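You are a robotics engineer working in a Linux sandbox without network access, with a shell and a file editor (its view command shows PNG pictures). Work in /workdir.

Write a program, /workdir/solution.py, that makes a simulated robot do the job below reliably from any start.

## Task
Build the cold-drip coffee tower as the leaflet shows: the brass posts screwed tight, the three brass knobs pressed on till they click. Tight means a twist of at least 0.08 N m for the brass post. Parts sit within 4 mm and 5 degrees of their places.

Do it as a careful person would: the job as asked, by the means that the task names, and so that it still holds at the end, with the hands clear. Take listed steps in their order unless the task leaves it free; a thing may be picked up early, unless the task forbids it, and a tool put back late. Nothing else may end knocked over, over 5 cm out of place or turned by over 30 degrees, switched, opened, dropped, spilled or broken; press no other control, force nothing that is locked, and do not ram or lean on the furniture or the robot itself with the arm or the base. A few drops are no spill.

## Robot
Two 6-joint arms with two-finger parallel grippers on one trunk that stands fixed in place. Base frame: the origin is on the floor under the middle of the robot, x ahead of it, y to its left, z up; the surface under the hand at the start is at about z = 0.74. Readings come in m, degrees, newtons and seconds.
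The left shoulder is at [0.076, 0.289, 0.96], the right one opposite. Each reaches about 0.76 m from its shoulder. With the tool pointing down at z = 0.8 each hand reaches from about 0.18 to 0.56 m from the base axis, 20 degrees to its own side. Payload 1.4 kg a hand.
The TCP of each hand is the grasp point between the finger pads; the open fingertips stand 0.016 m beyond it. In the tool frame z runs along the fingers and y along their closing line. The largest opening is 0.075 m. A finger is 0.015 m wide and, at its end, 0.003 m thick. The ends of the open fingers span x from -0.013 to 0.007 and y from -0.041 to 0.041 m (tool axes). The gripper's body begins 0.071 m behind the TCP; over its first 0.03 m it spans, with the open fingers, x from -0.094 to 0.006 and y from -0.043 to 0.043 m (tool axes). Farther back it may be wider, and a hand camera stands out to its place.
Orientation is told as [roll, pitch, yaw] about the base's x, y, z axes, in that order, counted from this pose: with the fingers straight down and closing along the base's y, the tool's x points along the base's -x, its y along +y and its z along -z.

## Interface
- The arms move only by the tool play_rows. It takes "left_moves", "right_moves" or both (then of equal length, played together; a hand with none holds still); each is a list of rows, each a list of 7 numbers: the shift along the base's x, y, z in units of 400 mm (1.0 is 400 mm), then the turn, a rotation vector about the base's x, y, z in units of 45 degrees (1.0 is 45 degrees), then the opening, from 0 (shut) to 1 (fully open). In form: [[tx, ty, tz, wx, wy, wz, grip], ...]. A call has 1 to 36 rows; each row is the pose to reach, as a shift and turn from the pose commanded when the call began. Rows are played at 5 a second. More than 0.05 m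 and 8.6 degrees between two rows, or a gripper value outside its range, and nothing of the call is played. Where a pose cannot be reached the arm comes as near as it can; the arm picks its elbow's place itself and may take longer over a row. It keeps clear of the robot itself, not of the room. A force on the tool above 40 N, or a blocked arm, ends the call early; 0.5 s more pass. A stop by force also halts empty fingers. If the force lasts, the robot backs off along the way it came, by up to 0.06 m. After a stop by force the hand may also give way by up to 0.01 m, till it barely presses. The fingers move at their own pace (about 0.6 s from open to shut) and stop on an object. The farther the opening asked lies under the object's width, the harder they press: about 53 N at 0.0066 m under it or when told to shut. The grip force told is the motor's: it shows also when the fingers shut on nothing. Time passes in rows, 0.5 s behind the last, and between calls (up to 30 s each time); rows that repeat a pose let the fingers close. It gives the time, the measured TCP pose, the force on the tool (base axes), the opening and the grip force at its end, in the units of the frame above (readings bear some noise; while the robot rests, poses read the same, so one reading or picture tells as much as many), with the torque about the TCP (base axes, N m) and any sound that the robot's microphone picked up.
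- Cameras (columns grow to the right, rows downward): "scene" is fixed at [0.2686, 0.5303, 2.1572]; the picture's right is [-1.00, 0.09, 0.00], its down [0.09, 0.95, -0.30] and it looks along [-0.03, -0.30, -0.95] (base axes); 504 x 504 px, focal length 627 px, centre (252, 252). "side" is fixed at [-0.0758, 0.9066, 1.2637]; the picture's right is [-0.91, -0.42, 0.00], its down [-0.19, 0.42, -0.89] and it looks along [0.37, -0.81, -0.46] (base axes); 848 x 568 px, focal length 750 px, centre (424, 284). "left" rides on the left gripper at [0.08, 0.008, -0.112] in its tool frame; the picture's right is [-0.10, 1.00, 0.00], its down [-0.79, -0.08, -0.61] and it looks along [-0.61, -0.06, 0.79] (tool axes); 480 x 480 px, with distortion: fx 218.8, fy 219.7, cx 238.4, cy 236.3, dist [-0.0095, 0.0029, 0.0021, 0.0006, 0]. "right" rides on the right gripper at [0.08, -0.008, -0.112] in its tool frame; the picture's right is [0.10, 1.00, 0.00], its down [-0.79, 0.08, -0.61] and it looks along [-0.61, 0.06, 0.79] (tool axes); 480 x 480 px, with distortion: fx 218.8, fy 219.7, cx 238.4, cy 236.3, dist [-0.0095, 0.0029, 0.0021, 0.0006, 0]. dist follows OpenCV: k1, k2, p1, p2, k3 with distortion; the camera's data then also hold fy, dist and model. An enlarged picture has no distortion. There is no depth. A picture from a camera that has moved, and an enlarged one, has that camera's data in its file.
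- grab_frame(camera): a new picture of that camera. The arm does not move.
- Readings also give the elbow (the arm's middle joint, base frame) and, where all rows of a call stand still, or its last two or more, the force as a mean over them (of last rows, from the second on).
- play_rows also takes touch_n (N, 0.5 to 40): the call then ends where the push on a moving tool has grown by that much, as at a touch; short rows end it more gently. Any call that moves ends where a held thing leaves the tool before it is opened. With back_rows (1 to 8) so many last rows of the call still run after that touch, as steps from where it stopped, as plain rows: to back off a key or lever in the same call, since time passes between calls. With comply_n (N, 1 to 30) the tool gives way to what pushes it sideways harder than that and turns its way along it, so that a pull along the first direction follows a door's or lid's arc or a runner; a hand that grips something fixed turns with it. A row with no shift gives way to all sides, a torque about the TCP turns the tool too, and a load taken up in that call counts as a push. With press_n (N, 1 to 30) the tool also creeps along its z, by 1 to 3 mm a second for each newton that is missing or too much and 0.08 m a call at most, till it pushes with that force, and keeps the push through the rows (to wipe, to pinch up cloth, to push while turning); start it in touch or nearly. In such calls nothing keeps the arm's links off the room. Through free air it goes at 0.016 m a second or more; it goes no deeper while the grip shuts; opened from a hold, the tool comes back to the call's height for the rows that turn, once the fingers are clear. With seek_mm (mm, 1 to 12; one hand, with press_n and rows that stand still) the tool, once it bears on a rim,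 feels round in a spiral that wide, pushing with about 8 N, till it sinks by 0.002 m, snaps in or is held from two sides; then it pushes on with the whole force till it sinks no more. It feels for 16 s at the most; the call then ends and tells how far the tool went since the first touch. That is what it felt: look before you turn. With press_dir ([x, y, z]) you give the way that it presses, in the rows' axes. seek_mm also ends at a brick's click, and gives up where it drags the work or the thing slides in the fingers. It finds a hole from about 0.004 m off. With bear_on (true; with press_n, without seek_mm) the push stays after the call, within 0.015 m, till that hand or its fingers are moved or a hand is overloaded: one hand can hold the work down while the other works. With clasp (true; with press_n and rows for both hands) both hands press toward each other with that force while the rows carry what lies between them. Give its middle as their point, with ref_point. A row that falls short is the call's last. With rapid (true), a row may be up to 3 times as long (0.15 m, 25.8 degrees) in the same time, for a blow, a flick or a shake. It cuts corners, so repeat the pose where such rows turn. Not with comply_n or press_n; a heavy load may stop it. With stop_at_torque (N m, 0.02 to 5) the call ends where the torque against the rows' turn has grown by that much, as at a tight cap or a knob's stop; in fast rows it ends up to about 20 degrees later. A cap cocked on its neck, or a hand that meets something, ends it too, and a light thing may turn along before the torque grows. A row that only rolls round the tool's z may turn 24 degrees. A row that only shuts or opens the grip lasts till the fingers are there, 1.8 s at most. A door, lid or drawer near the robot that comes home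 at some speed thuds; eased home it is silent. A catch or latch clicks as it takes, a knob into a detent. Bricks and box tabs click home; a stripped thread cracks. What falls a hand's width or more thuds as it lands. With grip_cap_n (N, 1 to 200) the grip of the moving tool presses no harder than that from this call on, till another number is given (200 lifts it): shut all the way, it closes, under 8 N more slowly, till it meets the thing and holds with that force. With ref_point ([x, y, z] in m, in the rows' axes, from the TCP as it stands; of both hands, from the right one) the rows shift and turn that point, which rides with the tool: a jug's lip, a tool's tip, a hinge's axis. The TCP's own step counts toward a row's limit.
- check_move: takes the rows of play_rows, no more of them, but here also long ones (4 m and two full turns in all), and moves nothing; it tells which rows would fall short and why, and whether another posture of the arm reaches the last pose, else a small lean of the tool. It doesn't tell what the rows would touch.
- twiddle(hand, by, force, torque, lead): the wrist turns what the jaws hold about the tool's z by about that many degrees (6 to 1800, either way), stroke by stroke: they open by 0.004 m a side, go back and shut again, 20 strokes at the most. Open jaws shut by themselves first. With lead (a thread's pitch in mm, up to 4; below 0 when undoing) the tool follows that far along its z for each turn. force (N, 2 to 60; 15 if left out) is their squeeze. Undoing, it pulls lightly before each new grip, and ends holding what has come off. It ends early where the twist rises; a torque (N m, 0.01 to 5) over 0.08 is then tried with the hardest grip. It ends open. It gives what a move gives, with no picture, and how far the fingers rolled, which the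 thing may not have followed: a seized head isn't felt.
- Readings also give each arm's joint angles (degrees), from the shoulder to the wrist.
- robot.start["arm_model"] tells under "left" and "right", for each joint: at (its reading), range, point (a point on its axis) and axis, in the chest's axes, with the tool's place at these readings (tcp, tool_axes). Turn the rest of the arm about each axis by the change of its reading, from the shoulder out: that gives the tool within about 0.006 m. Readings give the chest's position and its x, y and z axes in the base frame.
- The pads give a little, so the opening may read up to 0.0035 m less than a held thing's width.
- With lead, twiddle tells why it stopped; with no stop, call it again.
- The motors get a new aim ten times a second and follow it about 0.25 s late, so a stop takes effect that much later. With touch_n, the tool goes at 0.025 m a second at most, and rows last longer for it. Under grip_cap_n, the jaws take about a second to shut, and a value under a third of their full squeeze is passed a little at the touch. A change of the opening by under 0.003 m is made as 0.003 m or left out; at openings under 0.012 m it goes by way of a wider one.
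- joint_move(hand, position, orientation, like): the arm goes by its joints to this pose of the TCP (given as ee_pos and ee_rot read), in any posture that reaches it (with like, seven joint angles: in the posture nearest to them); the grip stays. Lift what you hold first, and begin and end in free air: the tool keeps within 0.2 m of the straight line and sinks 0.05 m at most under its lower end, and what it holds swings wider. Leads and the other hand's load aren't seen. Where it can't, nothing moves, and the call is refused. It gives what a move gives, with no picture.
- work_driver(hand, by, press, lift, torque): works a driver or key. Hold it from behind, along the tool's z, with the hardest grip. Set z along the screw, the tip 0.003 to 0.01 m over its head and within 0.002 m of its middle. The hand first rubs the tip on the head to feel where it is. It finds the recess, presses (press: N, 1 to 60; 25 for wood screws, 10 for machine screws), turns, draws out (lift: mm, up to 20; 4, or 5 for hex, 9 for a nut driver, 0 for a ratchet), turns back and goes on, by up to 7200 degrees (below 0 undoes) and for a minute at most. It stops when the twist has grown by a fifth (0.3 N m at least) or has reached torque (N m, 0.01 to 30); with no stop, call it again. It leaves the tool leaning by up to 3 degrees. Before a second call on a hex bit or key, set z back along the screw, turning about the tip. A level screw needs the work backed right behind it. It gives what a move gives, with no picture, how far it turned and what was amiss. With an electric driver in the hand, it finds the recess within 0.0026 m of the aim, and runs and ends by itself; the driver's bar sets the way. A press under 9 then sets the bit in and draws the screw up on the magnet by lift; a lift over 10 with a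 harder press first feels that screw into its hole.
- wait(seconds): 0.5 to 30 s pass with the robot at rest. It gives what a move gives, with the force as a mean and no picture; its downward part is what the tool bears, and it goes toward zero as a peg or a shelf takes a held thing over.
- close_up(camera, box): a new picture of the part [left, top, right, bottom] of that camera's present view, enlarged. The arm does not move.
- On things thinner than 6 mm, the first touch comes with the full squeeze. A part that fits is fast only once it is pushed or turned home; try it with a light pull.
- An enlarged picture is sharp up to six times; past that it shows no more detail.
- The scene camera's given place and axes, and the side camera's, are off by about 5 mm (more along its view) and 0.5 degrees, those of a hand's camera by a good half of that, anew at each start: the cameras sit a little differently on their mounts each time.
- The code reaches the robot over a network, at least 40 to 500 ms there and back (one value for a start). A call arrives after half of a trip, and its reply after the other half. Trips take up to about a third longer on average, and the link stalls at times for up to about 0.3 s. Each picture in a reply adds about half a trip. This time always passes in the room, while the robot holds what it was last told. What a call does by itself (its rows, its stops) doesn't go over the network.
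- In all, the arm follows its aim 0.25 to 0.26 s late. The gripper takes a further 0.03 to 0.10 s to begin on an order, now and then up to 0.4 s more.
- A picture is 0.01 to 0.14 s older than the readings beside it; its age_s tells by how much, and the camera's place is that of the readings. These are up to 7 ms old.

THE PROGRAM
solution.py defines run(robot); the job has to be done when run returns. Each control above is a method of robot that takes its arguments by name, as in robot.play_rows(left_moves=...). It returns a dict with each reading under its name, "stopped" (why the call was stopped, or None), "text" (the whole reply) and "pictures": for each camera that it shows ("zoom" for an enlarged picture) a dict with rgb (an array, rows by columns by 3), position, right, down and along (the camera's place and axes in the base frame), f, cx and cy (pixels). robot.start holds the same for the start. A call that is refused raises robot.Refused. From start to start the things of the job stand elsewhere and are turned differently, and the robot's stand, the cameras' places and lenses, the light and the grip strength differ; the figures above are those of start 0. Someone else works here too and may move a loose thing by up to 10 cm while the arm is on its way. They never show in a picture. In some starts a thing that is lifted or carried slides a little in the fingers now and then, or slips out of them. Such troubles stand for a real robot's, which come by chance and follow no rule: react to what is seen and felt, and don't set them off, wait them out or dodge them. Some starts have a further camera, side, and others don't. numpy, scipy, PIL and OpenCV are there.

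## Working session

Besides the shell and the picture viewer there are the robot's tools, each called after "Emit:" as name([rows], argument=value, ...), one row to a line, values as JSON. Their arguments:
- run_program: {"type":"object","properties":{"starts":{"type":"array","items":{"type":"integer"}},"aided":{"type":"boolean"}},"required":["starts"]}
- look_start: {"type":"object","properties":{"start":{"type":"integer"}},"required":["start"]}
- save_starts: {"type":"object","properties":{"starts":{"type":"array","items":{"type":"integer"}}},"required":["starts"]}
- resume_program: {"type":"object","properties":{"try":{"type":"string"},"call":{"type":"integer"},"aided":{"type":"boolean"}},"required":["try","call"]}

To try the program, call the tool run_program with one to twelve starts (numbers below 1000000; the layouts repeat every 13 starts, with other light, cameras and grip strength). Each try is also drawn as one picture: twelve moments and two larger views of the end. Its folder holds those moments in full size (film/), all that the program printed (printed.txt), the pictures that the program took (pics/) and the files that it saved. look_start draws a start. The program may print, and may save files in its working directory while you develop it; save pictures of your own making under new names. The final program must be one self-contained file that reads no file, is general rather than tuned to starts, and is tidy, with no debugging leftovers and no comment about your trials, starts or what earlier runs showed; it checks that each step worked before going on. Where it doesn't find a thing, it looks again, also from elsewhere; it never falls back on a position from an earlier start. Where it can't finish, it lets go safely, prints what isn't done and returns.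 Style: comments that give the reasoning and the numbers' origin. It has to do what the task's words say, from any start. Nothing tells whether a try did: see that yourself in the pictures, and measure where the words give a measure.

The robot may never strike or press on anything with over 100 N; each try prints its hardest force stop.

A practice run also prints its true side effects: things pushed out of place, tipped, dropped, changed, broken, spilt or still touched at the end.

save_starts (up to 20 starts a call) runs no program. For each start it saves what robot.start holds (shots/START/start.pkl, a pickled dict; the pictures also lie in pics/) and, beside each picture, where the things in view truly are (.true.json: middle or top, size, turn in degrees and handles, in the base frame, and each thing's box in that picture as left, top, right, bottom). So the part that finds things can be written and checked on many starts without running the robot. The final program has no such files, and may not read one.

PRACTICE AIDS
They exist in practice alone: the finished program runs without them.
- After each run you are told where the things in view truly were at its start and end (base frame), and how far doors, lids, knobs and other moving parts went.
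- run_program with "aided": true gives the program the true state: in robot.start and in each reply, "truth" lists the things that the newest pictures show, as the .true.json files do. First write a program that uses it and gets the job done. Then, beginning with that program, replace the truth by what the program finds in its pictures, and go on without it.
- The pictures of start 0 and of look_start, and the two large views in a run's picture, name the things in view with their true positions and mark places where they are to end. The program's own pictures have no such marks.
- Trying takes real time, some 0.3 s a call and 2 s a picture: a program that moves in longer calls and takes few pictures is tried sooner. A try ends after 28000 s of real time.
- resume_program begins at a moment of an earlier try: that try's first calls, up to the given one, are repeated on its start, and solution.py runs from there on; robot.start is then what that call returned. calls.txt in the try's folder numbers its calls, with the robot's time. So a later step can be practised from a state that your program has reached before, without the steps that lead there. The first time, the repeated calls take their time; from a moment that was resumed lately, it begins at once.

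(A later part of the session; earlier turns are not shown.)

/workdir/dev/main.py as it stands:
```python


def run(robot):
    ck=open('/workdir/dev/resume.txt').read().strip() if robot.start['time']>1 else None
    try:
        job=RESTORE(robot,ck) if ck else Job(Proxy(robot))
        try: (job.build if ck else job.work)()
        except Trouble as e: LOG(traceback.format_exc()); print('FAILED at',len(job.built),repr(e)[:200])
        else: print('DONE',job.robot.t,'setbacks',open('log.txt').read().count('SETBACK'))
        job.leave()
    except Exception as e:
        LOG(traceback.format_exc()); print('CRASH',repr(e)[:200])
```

```bash
cd /workdir; ls; wc -l src/*.py dev/hook.py dev/main.py
```

```text
dev
mk.sh
pics
rect_side.py
runs
shots
solution.py
src
src_016
src_017
src_024
src_old
start0
   120 src/a_geom.py
   234 src/b_shapes.py
   189 src/c_vision.py
   151 src/c_vsurvey.py
   275 src/d_arm.py
   146 src/e_room.py
   905 src/f_job.py
    78 dev/hook.py
    12 dev/main.py
  2110 total
```

```bash
cd /workdir; cat src/a_geom.py src/b_shapes.py src/d_arm.py
```

```text
from copy import copy
from itertools import combinations, product

import cv2
import numpy as np
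from numpy.linalg import inv, norm
from scipy.linalg import block_diag
from scipy.optimize import least_squares
from scipy.spatial import ConvexHull
from scipy.spatial.transform import Rotation

MM = 0.001
DEG = np.pi / 180
UP = np.array([0.0, 0.0, 1.0])
DOWN = np.diag([-1.0, 1.0, -1.0])  # tool axes at roll = pitch = yaw = 0
YAWS, CORNER_TURNS = DEG * np.arange(0, 360, 10), DEG * np.arange(0, 360, 120)
TABLE = 0.74  # given; the hands' calibration absorbs what is left over


class Trouble(Exception):
    """A step did not work out."""


class Lost(Trouble):
    """A part is not where it should be."""


class TowerLost(Lost):
    """The tower is not where it should be."""


# --------------------------------------------------------------------- poses
# Poses are 4 x 4 matrices; most helpers also take whole arrays of them.

def rot(vector):
    vector = np.asarray(vector, float)
    if vector.ndim == 1:
        return cv2.Rodrigues(vector)[0]
    return Rotation.from_rotvec(np.nan_to_num(vector).reshape(-1, 3)).as_matrix().reshape(*vector.shape, 3)


def rotvec(matrix):
    return Rotation.from_matrix(matrix).as_rotvec()


def pose(position=(0, 0, 0), rotation=np.eye(3)):
    T = np.zeros(np.broadcast_shapes(np.shape(position)[:-1], rotation.shape[:-2]) + (4, 4))
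    T[..., :3, :3], T[..., :3, 3], T[..., 3, 3] = rotation, position, 1
    return T


def upright(position=(0, 0, 0), yaw=0.0):
    return pose(position, rot(np.multiply.outer(yaw, UP)))


def apply(T, points):
    points = np.asarray(points, float)
    return points @ T[..., :3, :3].swapaxes(-1, -2) + (T[..., :3, 3] if points.ndim == 1 else T[..., None, :3, 3])


def nudge(d):
    """The pose for a shift d[:3] and a turn d[3:]."""
    return pose(d[..., :3], rot(d[..., 3:]))


def offset(A, B):
    """Shift and turn from A to B in A's axes: B = A @ nudge(offset(A, B))."""
    D = inv(A) @ B
    return np.r_[D[:3, 3], rotvec(D[:3, :3])]


def raised(T, dz):
    return pose(np.multiply.outer(dz, UP)) @ T


def turned(T, centre, yaw):
    """T turned about the plumb line through `centre`."""
    return upright(centre, yaw) @ pose(-centre) @ T


def yaw_of(T):
    return np.arctan2(T[1, 0] - T[0, 1], T[0, 0] + T[1, 1])


def lean_of(T):
    return np.arccos(np.clip(T[..., 2, 2], -1, 1))


def tumbled(T):
    return lean_of(T) > 45 * DEG


def levelled(T, z=None):
    return upright((T[0, 3], T[1, 3], T[2, 3] if z is None else z), yaw_of(T))


def wrap(angle, period=2 * np.pi):
    return (angle + period / 2) % period - period / 2


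def heading(yaw):
    return np.stack([np.cos(yaw), np.sin(yaw), 0 * yaw], -1)


def tool_pose(position, yaw, tilt):
    """Fingers pointing down and, by `tilt`, toward `yaw`; they close level."""
    return upright(position, yaw) @ pose(rotation=rot(np.multiply.outer(tilt, (0, -1, 0))) @ DOWN)


def unit(v):
    return v / (norm(v, axis=-1, keepdims=True) + 1e-12)


def apart(A, B):
    """Level distance between two poses."""
    return norm(A[:2, 3] - B[:2, 3])


def cross(a, b):
    return a[..., [1, 2, 0]] * b[..., [2, 0, 1]] - a[..., [2, 0, 1]] * b[..., [1, 2, 0]]

# -------------------------------------------------------------------- shapes
# All sizes are in mm and were measured on enlarged pictures of the kit.  A
# shape's origin is the middle of its underside.

CORNERS = 60 * MM * np.array([heading(a * DEG) for a in (0, 120, 240)])
BASE_TOP, BRASS_BODY, BLACK_BODY, SHELF = 18 * MM, 90 * MM, 72 * MM, 10 * MM
RACK_TOP = 14 * MM


def circle(r, z, count):
    """Points of a level circle and their tangents."""
    a = (np.arange(count) + 0.5) * 2 * np.pi / count
    c, s = np.cos(a), np.sin(a)
    return np.c_[r * c, r * s, np.full(count, z)], np.c_[-s, c, 0 * a]


def segment(a, b, count):
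    t = (np.arange(count)[:, None] + 0.5) / count
    return a + (b - a) * t, np.tile(unit(b - a), (count, 1))


def triangle(r):
    """Outline and outward normals of a plate whose corners have radius r."""
    points, normals = [], []
    for k in range(3):
        arc = np.array([heading((120 * k + a) * DEG) for a in np.linspace(-55, 55, 12)])
        side = np.tile(heading((120 * k + 60) * DEG), (30, 1))
        points += [CORNERS[k] + r * arc, segment(CORNERS[k], CORNERS[(k + 1) % 3], 30)[0] + r * side]
        normals += [arc, side]
    return np.vstack(points), np.vstack(normals)


def solid(points):
    """The bounding planes of a convex body."""
    return np.unique(ConvexHull(points).equations.round(7), axis=0)


class Shape:
    """The edges a thing shows in a picture and the solids that hide edges."""

    def __init__(self):
        self.lines, self.walls, self.plates, self.solids, self.glass = [], [], [], [], []

    def rim(self, r, z, weight=1.0, at=(0, 0, 0)):
        points, tangents = circle(r * MM, z * MM, int(np.clip(3 * r, 16, 72)))
        self.lines.append((points + at, tangents, weight))
        return self

    def wall(self, r0, z0, r1, z1, weight=1.0, at=(0, 0, 0), opaque=True):
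        """A cylinder or cone; its outline depends on where it is seen from."""
        r0, z0, r1, z1 = MM * np.array([r0, z0, r1, z1])
        if weight:
            self.walls.append((np.array(at, float), r0, z0, r1, z1, weight))
        body = solid(np.vstack([circle(r0, z0, 16)[0], circle(r1, z1, 16)[0]]) + at)
        (self.solids if opaque else self.glass).append(body)
        return self

    def plate(self, r, thickness, bevel, foot):
        """A triangular plate; `foot` weighs its lower edge, which a shadow may blur."""
        points, normals = triangle((r - bevel) * MM)
        low, high = bevel * MM, (thickness - bevel) * MM
        self.plates.append((points, normals, low, high, bevel * MM, foot))
        core = triangle((r - bevel / 2) * MM)[0][::3]
        self.solids.append(solid(np.vstack([core + low / 2 * UP, core + (high + low / 2) * UP])))
        return self

    def add(self, other, at):
        """Take in another shape, shifted to `at`."""
        self.lines += [(p + at, d, w) for p, d, w in other.lines]
        self.walls += [(w[0] + at, *w[1:]) for w in other.walls]
        self.plates += [(p[0] + at, *p[1:]) for p in other.plates]
        self.solids += [np.c_[s[:, :3], s[:, 3] - s[:, :3] @ at] for s in other.solids]
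        return self

    def edges(self, eye):
        """Points, tangents and weights of all edges as seen from `eye`."""
        found = [(p, d, np.full(len(p), w)) for p, d, w in self.lines]
        for at, r0, z0, r1, z1, weight in self.walls:
            e = eye - at
            cos = (r0 + (r1 - r0) / (z1 - z0) * (e[2] - z0)) / (np.hypot(e[0], e[1]) + 1e-9)
            for sign in (-1, 1) if abs(cos) < 0.98 else ():
                out = heading(np.arctan2(e[1], e[0]) + sign * np.arccos(cos))
                p, d = segment(at + r0 * out + z0 * UP, at + r1 * out + z1 * UP,
                               max(2, int((z1 - z0) / (2 * MM) + 0.25)))
                found.append((p, d, np.full(len(p), weight)))
        for points, normals, low, high, bevel, foot in self.plates:
            tangents = np.c_[-normals[:, 1], normals[:, 0], normals[:, 2]]
            for z, sign, weight in ((high, 1, 1.0), (low, -1, foot)):
                sight = eye - points - z * UP
                out, up = unit(np.c_[(sight * normals).sum(1), sight[:, 2]]).T
                grazing = normals * abs(up)[:, None] + sign * abs(out)[:, None] * UP
                keep = sign * out * up < 0
                found.append(((points + z * UP + bevel * grazing)[keep], tangents[keep],
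                              np.full(keep.sum(), weight)))
        return [np.concatenate(column) for column in zip(*found)]


def base_shape(studs=(0, 1, 2)):
    shape = Shape().plate(21.85, 18, 2, foot=0.05).rim(33.57, 22.95).rim(30, 22.95)
    for k in studs:
        shape.wall(2.95, 19, 2.95, 27, 2, at=CORNERS[k]).rim(1.9, 29, 0.3, at=CORNERS[k])
    return shape


def shelf_shape(hole):
    shape = Shape().plate(15, 10, 0.1, foot=0.3).rim(hole, 10)
    for corner in CORNERS:
        shape.rim(3.55, 10, at=corner)
    return shape


def post_shape(body, pin):
    return (Shape().wall(7.41, 0, 7.41, body).rim(7.46, 0).rim(7.5, body)
            .wall(2.96, body, 2.96, body + pin - 2).wall(2.96, body + pin - 2, 1.7, body + pin)
            .rim(1.7, body + pin, 0.3))


def knob_shape():
    return (Shape().rim(8.95, 0).wall(8.88, 0, 8.88, 13.7).wall(8.88, 13.7, 7.5, 17.1).wall(7.5, 17.1, 4, 19.6)
            .rim(7.5, 17.1, 0.5).rim(4, 19.6, 0.5))


def carafe_shape():
    shape = Shape().wall(29, 2, 29, 46, 0.7, opaque=False).rim(28.5, 0.5, 0.3)
    return shape.wall(26.8, 50.3, 22.5, 63.3, 1.5).rim(26.8, 50.3).rim(22.5, 63.3).rim(22.9, 69, 0.5)


def cup_shape():
    shape = Shape().wall(28, 18, 28, 48, opaque=False).rim(28, 48).rim(26, 48, 0.5)
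    shape.wall(25.6, 20, 25.6, 36, 0.5).rim(25.6, 36).rim(28, 18, 0.5)
    return shape.wall(22, 2, 22, 18, 0.5).rim(21, 0, 0.3)


def screen_shape():
    shape = Shape().wall(23.6, 0, 23.6, 2, 0).rim(23.6, 2).wall(4, 2, 4, 11, 0.5)
    return shape.wall(6.5, 11, 6.5, 20.5).rim(6.2, 20.7, 0.5).rim(6.5, 11, 0.5)


def tank_shape():
    shape = Shape().wall(29, 18, 29, 78, opaque=False).rim(29, 78).rim(27, 78, 0.5)
    return shape.rim(29, 18, 0.5).wall(17.2, 3, 17.2, 18, 0.5).rim(17.2, 3, 0.3)


def lid_shape():
    shape = Shape().wall(29, 7, 29, 11.6).rim(29, 7, 0.5).rim(28.7, 11.9).wall(24, 0, 26, 7, 0.3)
    return shape.rim(24, 0, 0.2).wall(6, 12, 6, 20, 0).wall(9, 20, 9, 29.3, 0.5).rim(8.7, 29.7, 0.5)


class Kind:
    """A kind of part: its shape, the cylinder round it, the colour that level rings (r, z) on it
    show, the leans at which it may rest when it has tumbled, and the colour it then has, if another."""

    def __init__(self, name, shape, radius, height, colour, rings, count=1, leans=(), flank=None):
        self.name, self.shape, self.count, self.colour = name, shape, count, colour
        self.radius, self.height, self.leans = radius * MM, height * MM, DEG * np.array(leans)
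        self.centre = pose(self.height / 2 * UP)
        self.hull = np.vstack([np.zeros(3), *(line[0] for line in shape.lines)])
        self.probes = np.vstack([circle(r * MM, z * MM, 16 // len(rings))[0] for r, z in rings])
        self.floor = TABLE + RACK_TOP * ("post" in name)  # what it stands on at the start
        self.plate = bool(shape.plates)
        self.period = 120 * DEG * self.plate  # the turn after which it looks the same
        self.bulk = Shape().wall(radius, 0, radius, height, 0) if shape.glass else shape
        self.side = side = copy(self)
        if flank:  # one cannot see through a vessel from the side
            side.colour, side.probes = flank, circle(self.radius / 2, self.height / 2, 16)[0]
            side.shape = copy(shape)
            side.shape.solids = shape.solids + shape.glass

    def look(self, T):
        """The kind as it shows at T."""
        return self.side if tumbled(T) else self

    def resting(self, lean):
        """Its pose with its centre over the origin, its axis leaning toward x and its lowest point at 0."""
        T = pose(rotation=rot((0, lean, 0))) @ inv(self.centre)
        return raised(T, -apply(T, self.hull)[:, 2].min())

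    def tumbles(self, yaws):
        """The poses other than upright in which it may rest, turned by these yaws."""
        return [upright(yaw=yaw) @ self.resting(lean)
                for lean in self.leans for yaw in (yaws if lean < np.pi else yaws[:1])]

    def extent(self, T):
        """How far it reaches from its centre, about, as seen from above."""
        return max(self.radius, self.height / 2 * np.sin(lean_of(T)))


# Colours as logarithms against the table's: brightness, red over green and
# green over blue; each with its spread under different lights.
DARK_WOOD, PALE_WOOD = ((-0.6, 0.08, -0.02), (0.3, 0.09, 0.18)), ((0.13, -0.04, 0), (0.2, 0.06, 0.1))
BRASS, BLACK = ((-0.45, 0.15, 1.3), (0.5, 0.15, 0.55)), ((-1.5, 0, 0.1), (0.55, 0.2, 0.35))
COFFEE, LEATHER = ((-1.03, 0.11, 0), (0.25, 0.1, 0.18)), ((-0.35, 0.05, 0.14), (0.22, 0.12, 0.2))
STEEL, BLUE = ((0.1, -0.22, -0.3), (0.45, 0.08, 0.12)), ((-0.49, -0.46, -0.36), (0.35, 0.18, 0.22))
GLASS, DEEP_BLUE = ((-0.1, -0.21, -0.24), (0.45, 0.08, 0.09)), ((-0.45, -0.6, -0.47), (0.35, 0.2, 0.18))
BARE = (0, 0, 0), (0.4, 0.07, 0.12)

# The plainest to tell come first; what they cover is not searched again.
KIT = {kind.name: kind for kind in (
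    Kind("base", base_shape(), 82, 29, DARK_WOOD, [(40, 18), (20, 18)]),
    Kind("dark shelf", shelf_shape(23), 75, 10, DARK_WOOD, [(36, 10)]),
    Kind("pale shelf", shelf_shape(18), 75, 10, PALE_WOOD, [(32, 10)]),
    Kind("tank", tank_shape(), 29, 78, BLUE, [(18, 35), (18, 60)], 1, (52, 90, 180), DEEP_BLUE),
    Kind("cup", cup_shape(), 28, 48, COFFEE, [(13, 36)], 1, (68, 90, 180), GLASS),
    Kind("lid", lid_shape(), 29, 30, DARK_WOOD, [(19, 12)], 1, (138,)),
    Kind("screen", screen_shape(), 24, 21, STEEL, [(16, 2)], 1, (132,)),
    Kind("brass post", post_shape(89.9, 22), 7.5, 112, BRASS, [(3, z) for z in (15, 38, 60, 82)], 3, (90,)),
    Kind("black post", post_shape(71.9, 18), 7.5, 90, BLACK, [(3, z) for z in (12, 30, 48, 65)], 3, (90,)),
    Kind("carafe", carafe_shape(), 29, 69, LEATHER, [(24.5, 56)], 1, (90, 180), GLASS),
    Kind("knob", knob_shape(), 9, 20, BRASS, [(4, 7), (4, 13)], 3, (90,)))}

# A finger in tool axes, as its camera shows it: at each z, the x of the pad's
# far edge and the finger's thickness.  The near edge runs at x = 6.2.
FINGER = MM * np.array([(14.2, -5.75, 2.3), (6.2, -13.5, 4.0), (-6.8, -22.9, 6.0),
                        (-18.8, -30.3, 9.8), (-30.8, -38.0, 15.1), (-48.0, -58.0, 24.0), (-60.0, -94.0, 31.0)])


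def finger_shape(width):
    shape = Shape()
    z, far, thick = FINGER[:-1].T
    for side in (-1, 1):
        inner = np.c_[far, np.full(len(z), side * width / 2), z]
        outer = np.c_[np.full(len(z), 6.2 * MM), side * (width / 2 + thick), z]
        tip = np.array([(4.5 * MM, side * (width / 2 + y * MM), 17.2 * MM) for y in (0.5, 2.5)])
        for line in (inner, outer):
            shape.lines += [(*segment(a, b, 5), 1.0) for a, b in zip(line[:4], line[1:5])]
        shape.lines.append((*segment(*tip, 3), 3.0))
        across = np.array([0, 1, 0])
        shape.solids.append(solid(np.vstack([tip, inner, outer, inner + (outer - inner) * across,
                                             outer + (inner - outer) * across])))
    body = [(x, y, z) for x in (-0.094, 0.008) for y in (-0.07, 0.07) for z in (-0.2, -0.052)]
    shape.solids.append(solid(np.array(body)))
    return shape



# ---------------------------------------------------------------------- arms

JOINTS = [0, 1, 3, 4, 5, 6]  # the readings list a seventh joint that this arm lacks
NEUTRAL = DEG * np.array([0, 0, 90, 90, 90, 0])  # upper arm upright, tool straight down
FULL = 0.075  # widest opening
# Measured on the arm: how far each joint trails its command by friction, idle and per
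# N m of load; its stiffness (N m per rad), how much it bends per N m, and its play.
LAG = DEG * np.array([0.3, 0.26, 0.52, 0.38, 0.38, 0.36])
LAG_GROWTH = DEG * np.array([0, 0.06, 0, 0.21, 0.39, 0])
STIFFNESS = np.array([80.0, 80, 80, 10, 10, 10])
BENDING = DEG * np.array([0, 0.08, 0.08, 0.35, 0.35, 0])
PLAY = DEG * np.array([0.13, 0, 0, 0, 0.07, 0])
# Spread of the errors that change from start to start: shift of the whole arm,
# the joints' zeros, the camera's mount, and the bending of arm and wrist.
SPREAD = np.r_[[0.02] * 3, DEG * np.array([0.5, 1, 1, 3, 3, 3]), [3 * MM] * 3, [0.35 * DEG] * 3, 0.3, 0.5]


def linkage(home, axes, points, turns):
    """Tool pose, joint axes and points on them after the joints have turned."""
    T, moved = np.eye(4), []
    for axis, point, turn in zip(axes, points, np.moveaxis(turns, -1, 0)):
        T = T @ pose(point, rot(np.multiply.outer(turn, axis))) @ pose(-point)
        moved.append((T[..., :3, :3] @ axis, apply(T, point)))
    return T @ home, *(np.stack(column, -2) for column in zip(*moved))


class Arm:
    """One arm.  Poses are true ones: the readings corrected by a model of
    their errors, which the hand's camera calibrates."""

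    def __init__(self, robot, side):
        self.robot, self.side = robot, side
        start = robot.start
        model = start["arm_model"][side]
        chest = pose(start["chest position"], np.array(start["chest axes"]).T)
        self.q = DEG * np.array(model["at"])[JOINTS]
        self.limits = DEG * np.array(model["range"])[JOINTS].T
        tool = chest @ pose(model["tcp"], np.array(model["tool_axes"]).T)
        home, axes, self.points = linkage(tool, np.array(model["axis"])[JOINTS] @ chest[:3, :3].T,
                                          apply(chest, model["point"])[JOINTS], NEUTRAL - self.q)
        # In the neutral posture the arm lies in one plane, square to the base.
        self.shoulder = self.points[0] * (1, 1, 0)
        self.points[:, 1] = home[1, 3] = self.shoulder[1]
        self.home, self.axes = pose(home[:3, 3], DOWN), axes.round()
        self.lens = View(start["pictures"][side])
        self.told_mount = inv(self.chain(self.q)[0]) @ self.lens.told
        self.errors, self.play = np.zeros(len(SPREAD)), np.zeros(6)
        self.command = self.q  # joint angles last asked for
        self.hitch = None  # why the last rows were not played through
        self.rested = True
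        self.opening = FULL
        self.load = 0.0  # weight in the hand
        self.snaps = 0  # how many were heard while this arm worked
        self.barred = []  # postures that the robot has refused
        self.take(start)

    # Kinematics

    def chain(self, q):
        return linkage(self.home, self.axes, self.points, q - NEUTRAL)

    def jacobian(self, q, point=(0, 0, 0)):
        T, axes, points = self.chain(q)
        return np.c_[cross(axes, apply(T, point) - points), axes].T

    def weight_torques(self, q):
        """Torque of the links' weight on each joint; masses of a typical 5 kg arm."""
        T, axes, points = self.chain(q)
        p = np.moveaxis(points, -2, 0)
        centres = np.stack([p[0], (p[1] + p[2]) / 2, (p[2] + p[3]) / 2, (p[3] + p[4]) / 2, p[5],
                            apply(T, (-0.044, 0, -0.085))], -2)
        borne = 9.81 * np.triu(np.tile([0, 1.3, 1.0, 0.45, 0.4, 0.7], (6, 1)))
        return (axes * cross(borne @ centres - borne.sum(1)[:, None] * points, -UP)).sum(-1)

    def bias(self, q, errors):
        """True less read joint angles."""
        return errors[3:9] + BENDING * self.weight_torques(q) * (1 + np.repeat(errors[15:], 3))

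    def tool(self, q=None):
        """True tool pose, now or at the readings q."""
        q = self.q + self.play if q is None else q
        return pose(self.errors[:3]) @ self.chain(q + self.bias(q, self.errors))[0]

    @property
    def mount(self):
        return self.told_mount @ nudge(self.errors[9:15])

    def solve(self, T):
        """The readings at which the tool truly is at T, and how far they are from
        the joints' limits (below 0 if T is out of reach)."""
        wrist = np.r_[self.points[5, :2], self.points[4, 2]]  # where the last two axes meet
        at = apply(T @ inv(self.home), wrist) - self.errors[:3] - self.shoulder
        swing = np.arctan2(at[..., 1], at[..., 0])
        R = rot(np.multiply.outer(-swing, UP)) @ T[..., :3, :3] @ DOWN
        pitch = np.arctan2(R[..., 0, 2], R[..., 2, 2])
        # In the arm's plane, as complex numbers: outward + i upward.
        corners = (np.vstack([self.points[1:4], wrist]) - self.shoulder) @ (1, 0, 1j)
        upper, fore, drop = np.diff(corners)
        span = norm(at[..., :2], axis=-1) + 1j * at[..., 2] - corners[0] - drop * np.exp(-1j * pitch)
        cos = (abs(span) ** 2 - abs(upper) ** 2 - abs(fore) ** 2) / abs(2 * upper * fore)
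        bend = np.arccos(np.clip(cos, -1, 1))
        elbow = np.angle(fore / upper) + np.maximum(bend, 8 * DEG)
        lift = np.angle((upper + fore * np.exp(-1j * elbow)) / span)
        turns = np.stack([swing, lift, elbow, pitch - lift - elbow, -np.arcsin(np.clip(R[..., 1, 2], -1, 1)),
                          np.arctan2(R[..., 1, 0], R[..., 1, 1])], -1)
        true = NEUTRAL + turns * self.axes.sum(1)
        q = true - self.bias(true - self.errors[3:9], self.errors)
        # A nearly straight elbow (under 12 degrees) counts as a limit, too.
        return q, np.minimum(np.minimum(q - self.limits[0], self.limits[1] - q).min(-1), bend - 12 * DEG)

    def bearing(self, position):
        """Direction from the shoulder."""
        return np.arctan2(position[..., 1] - self.shoulder[1], position[..., 0] - self.shoulder[0])

    # Motion

    def take(self, reply):
        """Keep a reply's readings."""
        def reading(name):
            return np.array(reply[f"{self.side}_{name}"], float)
        # Angles come in tenths of a degree; the position sharpens them.
        q = DEG * reading("joint angles")[JOINTS]
        J = self.jacobian(q)[:3]
        q = q + J.T @ np.linalg.solve(J @ J.T + 0.01 * np.eye(3), reading("ee_pos") - self.chain(q)[0][:3, 3])
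        self.q, self.play = q, np.clip(self.play - (q - self.q), -PLAY, PLAY)
        self.width, self.moment, self.reply = float(reading("width")), reading("moment"), reply
        self.snaps += any(sound in str(reply.get("heard")) for sound in ("snap", "click"))

    def jump(self, q):
        """Go to q by the robot's own joint move, which also makes the command known."""
        T = self.chain(q)[0]
        angles = Rotation.from_matrix(T[:3, :3] @ DOWN).as_euler("xyz", degrees=True)
        try:
            self.take(self.robot.joint_move(hand=self.side, position=T[:3, 3].tolist(), orientation=angles.tolist(),
                                            like=np.insert(q / DEG, 2, 0).tolist()))
            self.command = self.q if self.reply["stopped"] else q
        except self.robot.Refused:
            self.command = self.q  # right but for the friction
        self.rested = False

    def rows(self, path):
        """The arguments of play_rows or check_move for a path of joint angles."""
        origin, grip = self.chain(self.command)[0], np.clip(self.opening / FULL, 0, 1)
        rows = [[*(T[:3, 3] - origin[:3, 3]) / 0.4, *rotvec(T[:3, :3] @ origin[:3, :3].T) / (45 * DEG), grip]
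                for T in self.chain(path)[0]]
        return {self.side + "_moves": np.array(rows).tolist()}

    def vet(self, goal):
        """Make sure that the robot, which shuns its own body, lets the hand go straight to `goal`."""
        q = self.solve(goal)[0]
        # Commands lead the joints by a few millimetres, which may be toward the body.
        path = np.linspace(self.command, self.solve(pose(MM * np.array([-3, 0, -3])) @ goal)[0], 4)[1:]
        if "meet the robot" in self.robot.check_move(**self.rows(path))["text"]:
            self.barred.append(q)
            raise Trouble(f"the {self.side} hand would come too near the robot")

    def send(self, commands, opening=None, **options):
        """Play joint commands, one a row; tells whether all were played."""
        self.opening = self.opening if opening is None else opening
        limit = (2.7 if options.get("rapid") else 0.9) * np.array([0.05, 8.6 * DEG])
        path, last = [], self.command
        for q in np.clip(commands, self.limits[0] + 0.2 * DEG, self.limits[1] - 0.2 * DEG):
            poses = self.chain(np.linspace(last, q, 9))[0]
            step = np.max([norm(offset(A, B).reshape(2, 3), axis=1) for A, B in zip(poses, poses[1:])], axis=0)
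            path += list(np.linspace(last, q, 2 + int(max(8 * step / limit)))[1:])
            last = q
        for chunk in np.array_split(path, 1 + (len(path) - 1) // 36):
            reply = self.robot.play_rows(**self.rows(chunk), **options)
            self.take(reply)
            self.command, self.rested = chunk[-1], False
            self.hitch = reply["stopped"] or ("out of reach" if "out of reach" in reply["text"] else None)
            if self.hitch:
                self.jump(self.q + self.effort(self.q))  # the command is no longer the one sent
                if "left the tool" in self.hitch:
                    raise Lost(f"the {self.side} hand has lost what it held")
                return False
        return True

    def lag(self, q):
        return LAG + LAG_GROWTH * abs(self.weight_torques(q) - self.jacobian(q)[2] * self.load)

    def effort(self, q, push=0.0):
        """What a command needs beyond q to bear the load and push down with `push` N."""
        return self.jacobian(q)[2] * (self.load - push) / STIFFNESS

    def trace(self, path, opening=None, push=0.0, **options):
        """Follow joint angles, leading each joint by its friction lag."""
        lead, last, commands = np.zeros(6), self.q, []
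        for q in path:
            moved = abs(q - last) > 0.1 * DEG
            lead, last = np.where(moved, np.sign(q - last) * self.lag(q), lead), np.where(moved, q, last)
            commands.append(q + lead + self.effort(q, push))
        return self.send(commands, opening, **options)

    def move(self, goal, speed=0.1, **options):
        """Go straight to a true pose, or as near as the joints allow."""
        here = self.tool()
        d = offset(here, goal)
        count = 1 + int(max(norm(d[:3]) / (0.2 * speed), norm(d[3:]) / (7 * DEG)))
        path = self.solve(here @ nudge(np.outer(np.arange(1, count + 1) / count, d)))[0]
        return self.trace(path - self.play, **options)

    def nod(self, point, dz):
        """Move `point` (tool axes) up or down by the shoulder alone: one joint cannot stray from its arc."""
        turn = dz / self.jacobian(self.q, point)[2, 1]
        self.trace(self.q + np.outer((0.3, 0.55, 0.8, 1), turn * np.eye(6)[1]))

    def settle(self, goal, point=(0, 0, 0), tolerance=0.6 * MM, lever=0.02, height=0.4, tries=12):
        """Bring `point` (tool axes) to where it is with the tool at `goal`.  A joint
        that moves stops about 0.15 degrees off at random, so each go moves as few
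        as pay.  A turn counts by `lever` (m), an error in z by the share `height`."""
        weights = np.array([1, 1, height, 0.02, 0.02, lever])
        extra = np.zeros(6)
        for k in range(tries + 1):
            here = self.tool()
            error = weights * np.r_[apply(goal, point) - apply(here, point), rotvec(goal[:3, :3] @ here[:3, :3].T)]
            if k == tries or norm(error) < tolerance * (1 + k / 12):
                return norm(error)
            J, choices = weights[:, None] * self.jacobian(self.q, point), []
            for joints in (list(c) for count in (1, 2, 3, 4, 6) for c in combinations(range(6), count)):
                step, A = np.zeros(6), J[:, joints]
                step[joints] = np.linalg.solve(A.T @ A + 1e-5 * np.eye(len(joints)), A.T @ error)
                choices.append((norm(error - J @ step) ** 2 + (0.1 * DEG * norm(A)) ** 2, step))
            step = min(choices, key=lambda choice: choice[0])[1]
            way, before, lag = np.sign(step), self.q, self.lag(self.q)
            extra = np.where(extra * way > 0, extra, 0)
            self.send([self.q + step + way * (lag + PLAY) + abs(way) * self.play + extra + self.effort(self.q)])
            extra = np.where(abs(self.q - before) < 0.08 * DEG, extra + 0.3 * way * lag, 0)

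    def grip(self, opening, **options):
        """Work the fingers with the joints relaxed where they are."""
        self.trace([self.q], opening, **options)

    # Sight

    def look(self, points):
        """A picture, enlarged round the true world points."""
        if not self.rested:
            # A picture is older than its readings, and the soft arm swings on for a moment.
            self.take(self.robot.wait(seconds=0.6))
            self.rested = True
        box = frame(self.lens, apply(inv(self.tool() @ self.mount), points))
        view = View(self.robot.close_up(camera=self.side, box=box)["pictures"]["zoom"])
        # The arm may have crept on since its last reading; the picture tells by how much.
        T, now = self.chain(self.q)[0], view.told @ inv(self.told_mount)
        weights = np.repeat([1, 0.2], 3)
        J = weights[:, None] * self.jacobian(self.q)
        crept = weights * np.r_[now[:3, 3] - T[:3, 3], rotvec(now[:3, :3] @ T[:3, :3].T)]
        step = np.linalg.solve(J.T @ J + 1e-4 * np.eye(6), J.T @ crept)
        self.q, self.play = self.q + step, np.clip(self.play - step, -PLAY, PLAY)
        view.pose = self.tool() @ self.mount
        view.cover = [(finger_shape(self.width), inv(self.mount))]
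        return view

    def calibrate(self, sightings, fingers):
        """Fit the error model to sightings (joint angles, fit, true pose of the
        thing) and to a fit of the fingers.  Gives each sighting's misfit."""
        def whitening(fit, floor):
            return inv(np.linalg.cholesky(inv(fit.information + np.eye(6)) + np.diag(np.repeat(floor, 3) ** 2)))
        q, fits, things = zip(*sightings)
        q, things = np.array(q), np.array(things)
        # The model leaves about 0.5 mm and 0.12 degrees unexplained.
        scales = [whitening(fingers, (0.3 * MM, 0.3 * DEG))] + [whitening(fit, (0.5 * MM, 0.12 * DEG)) for fit in fits]

        def residuals(errors):
            mount = self.told_mount @ nudge(errors[9:15])
            seen = inv(pose(errors[:3]) @ self.chain(q + self.bias(q, errors))[0] @ mount) @ things
            rows = np.concatenate([scale @ offset(fit.T, T)
                                   for scale, fit, T in zip(scales, [fingers, *fits], [inv(mount), *seen])])
            return np.r_[rows / (1 + rows ** 2 / 9) ** 0.25, errors / SPREAD]
        result = least_squares(residuals, self.errors, x_scale=SPREAD, max_nfev=30)
        self.errors = result.x
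        return norm(result.fun[6:-len(SPREAD)].reshape(-1, 6), axis=1)
```

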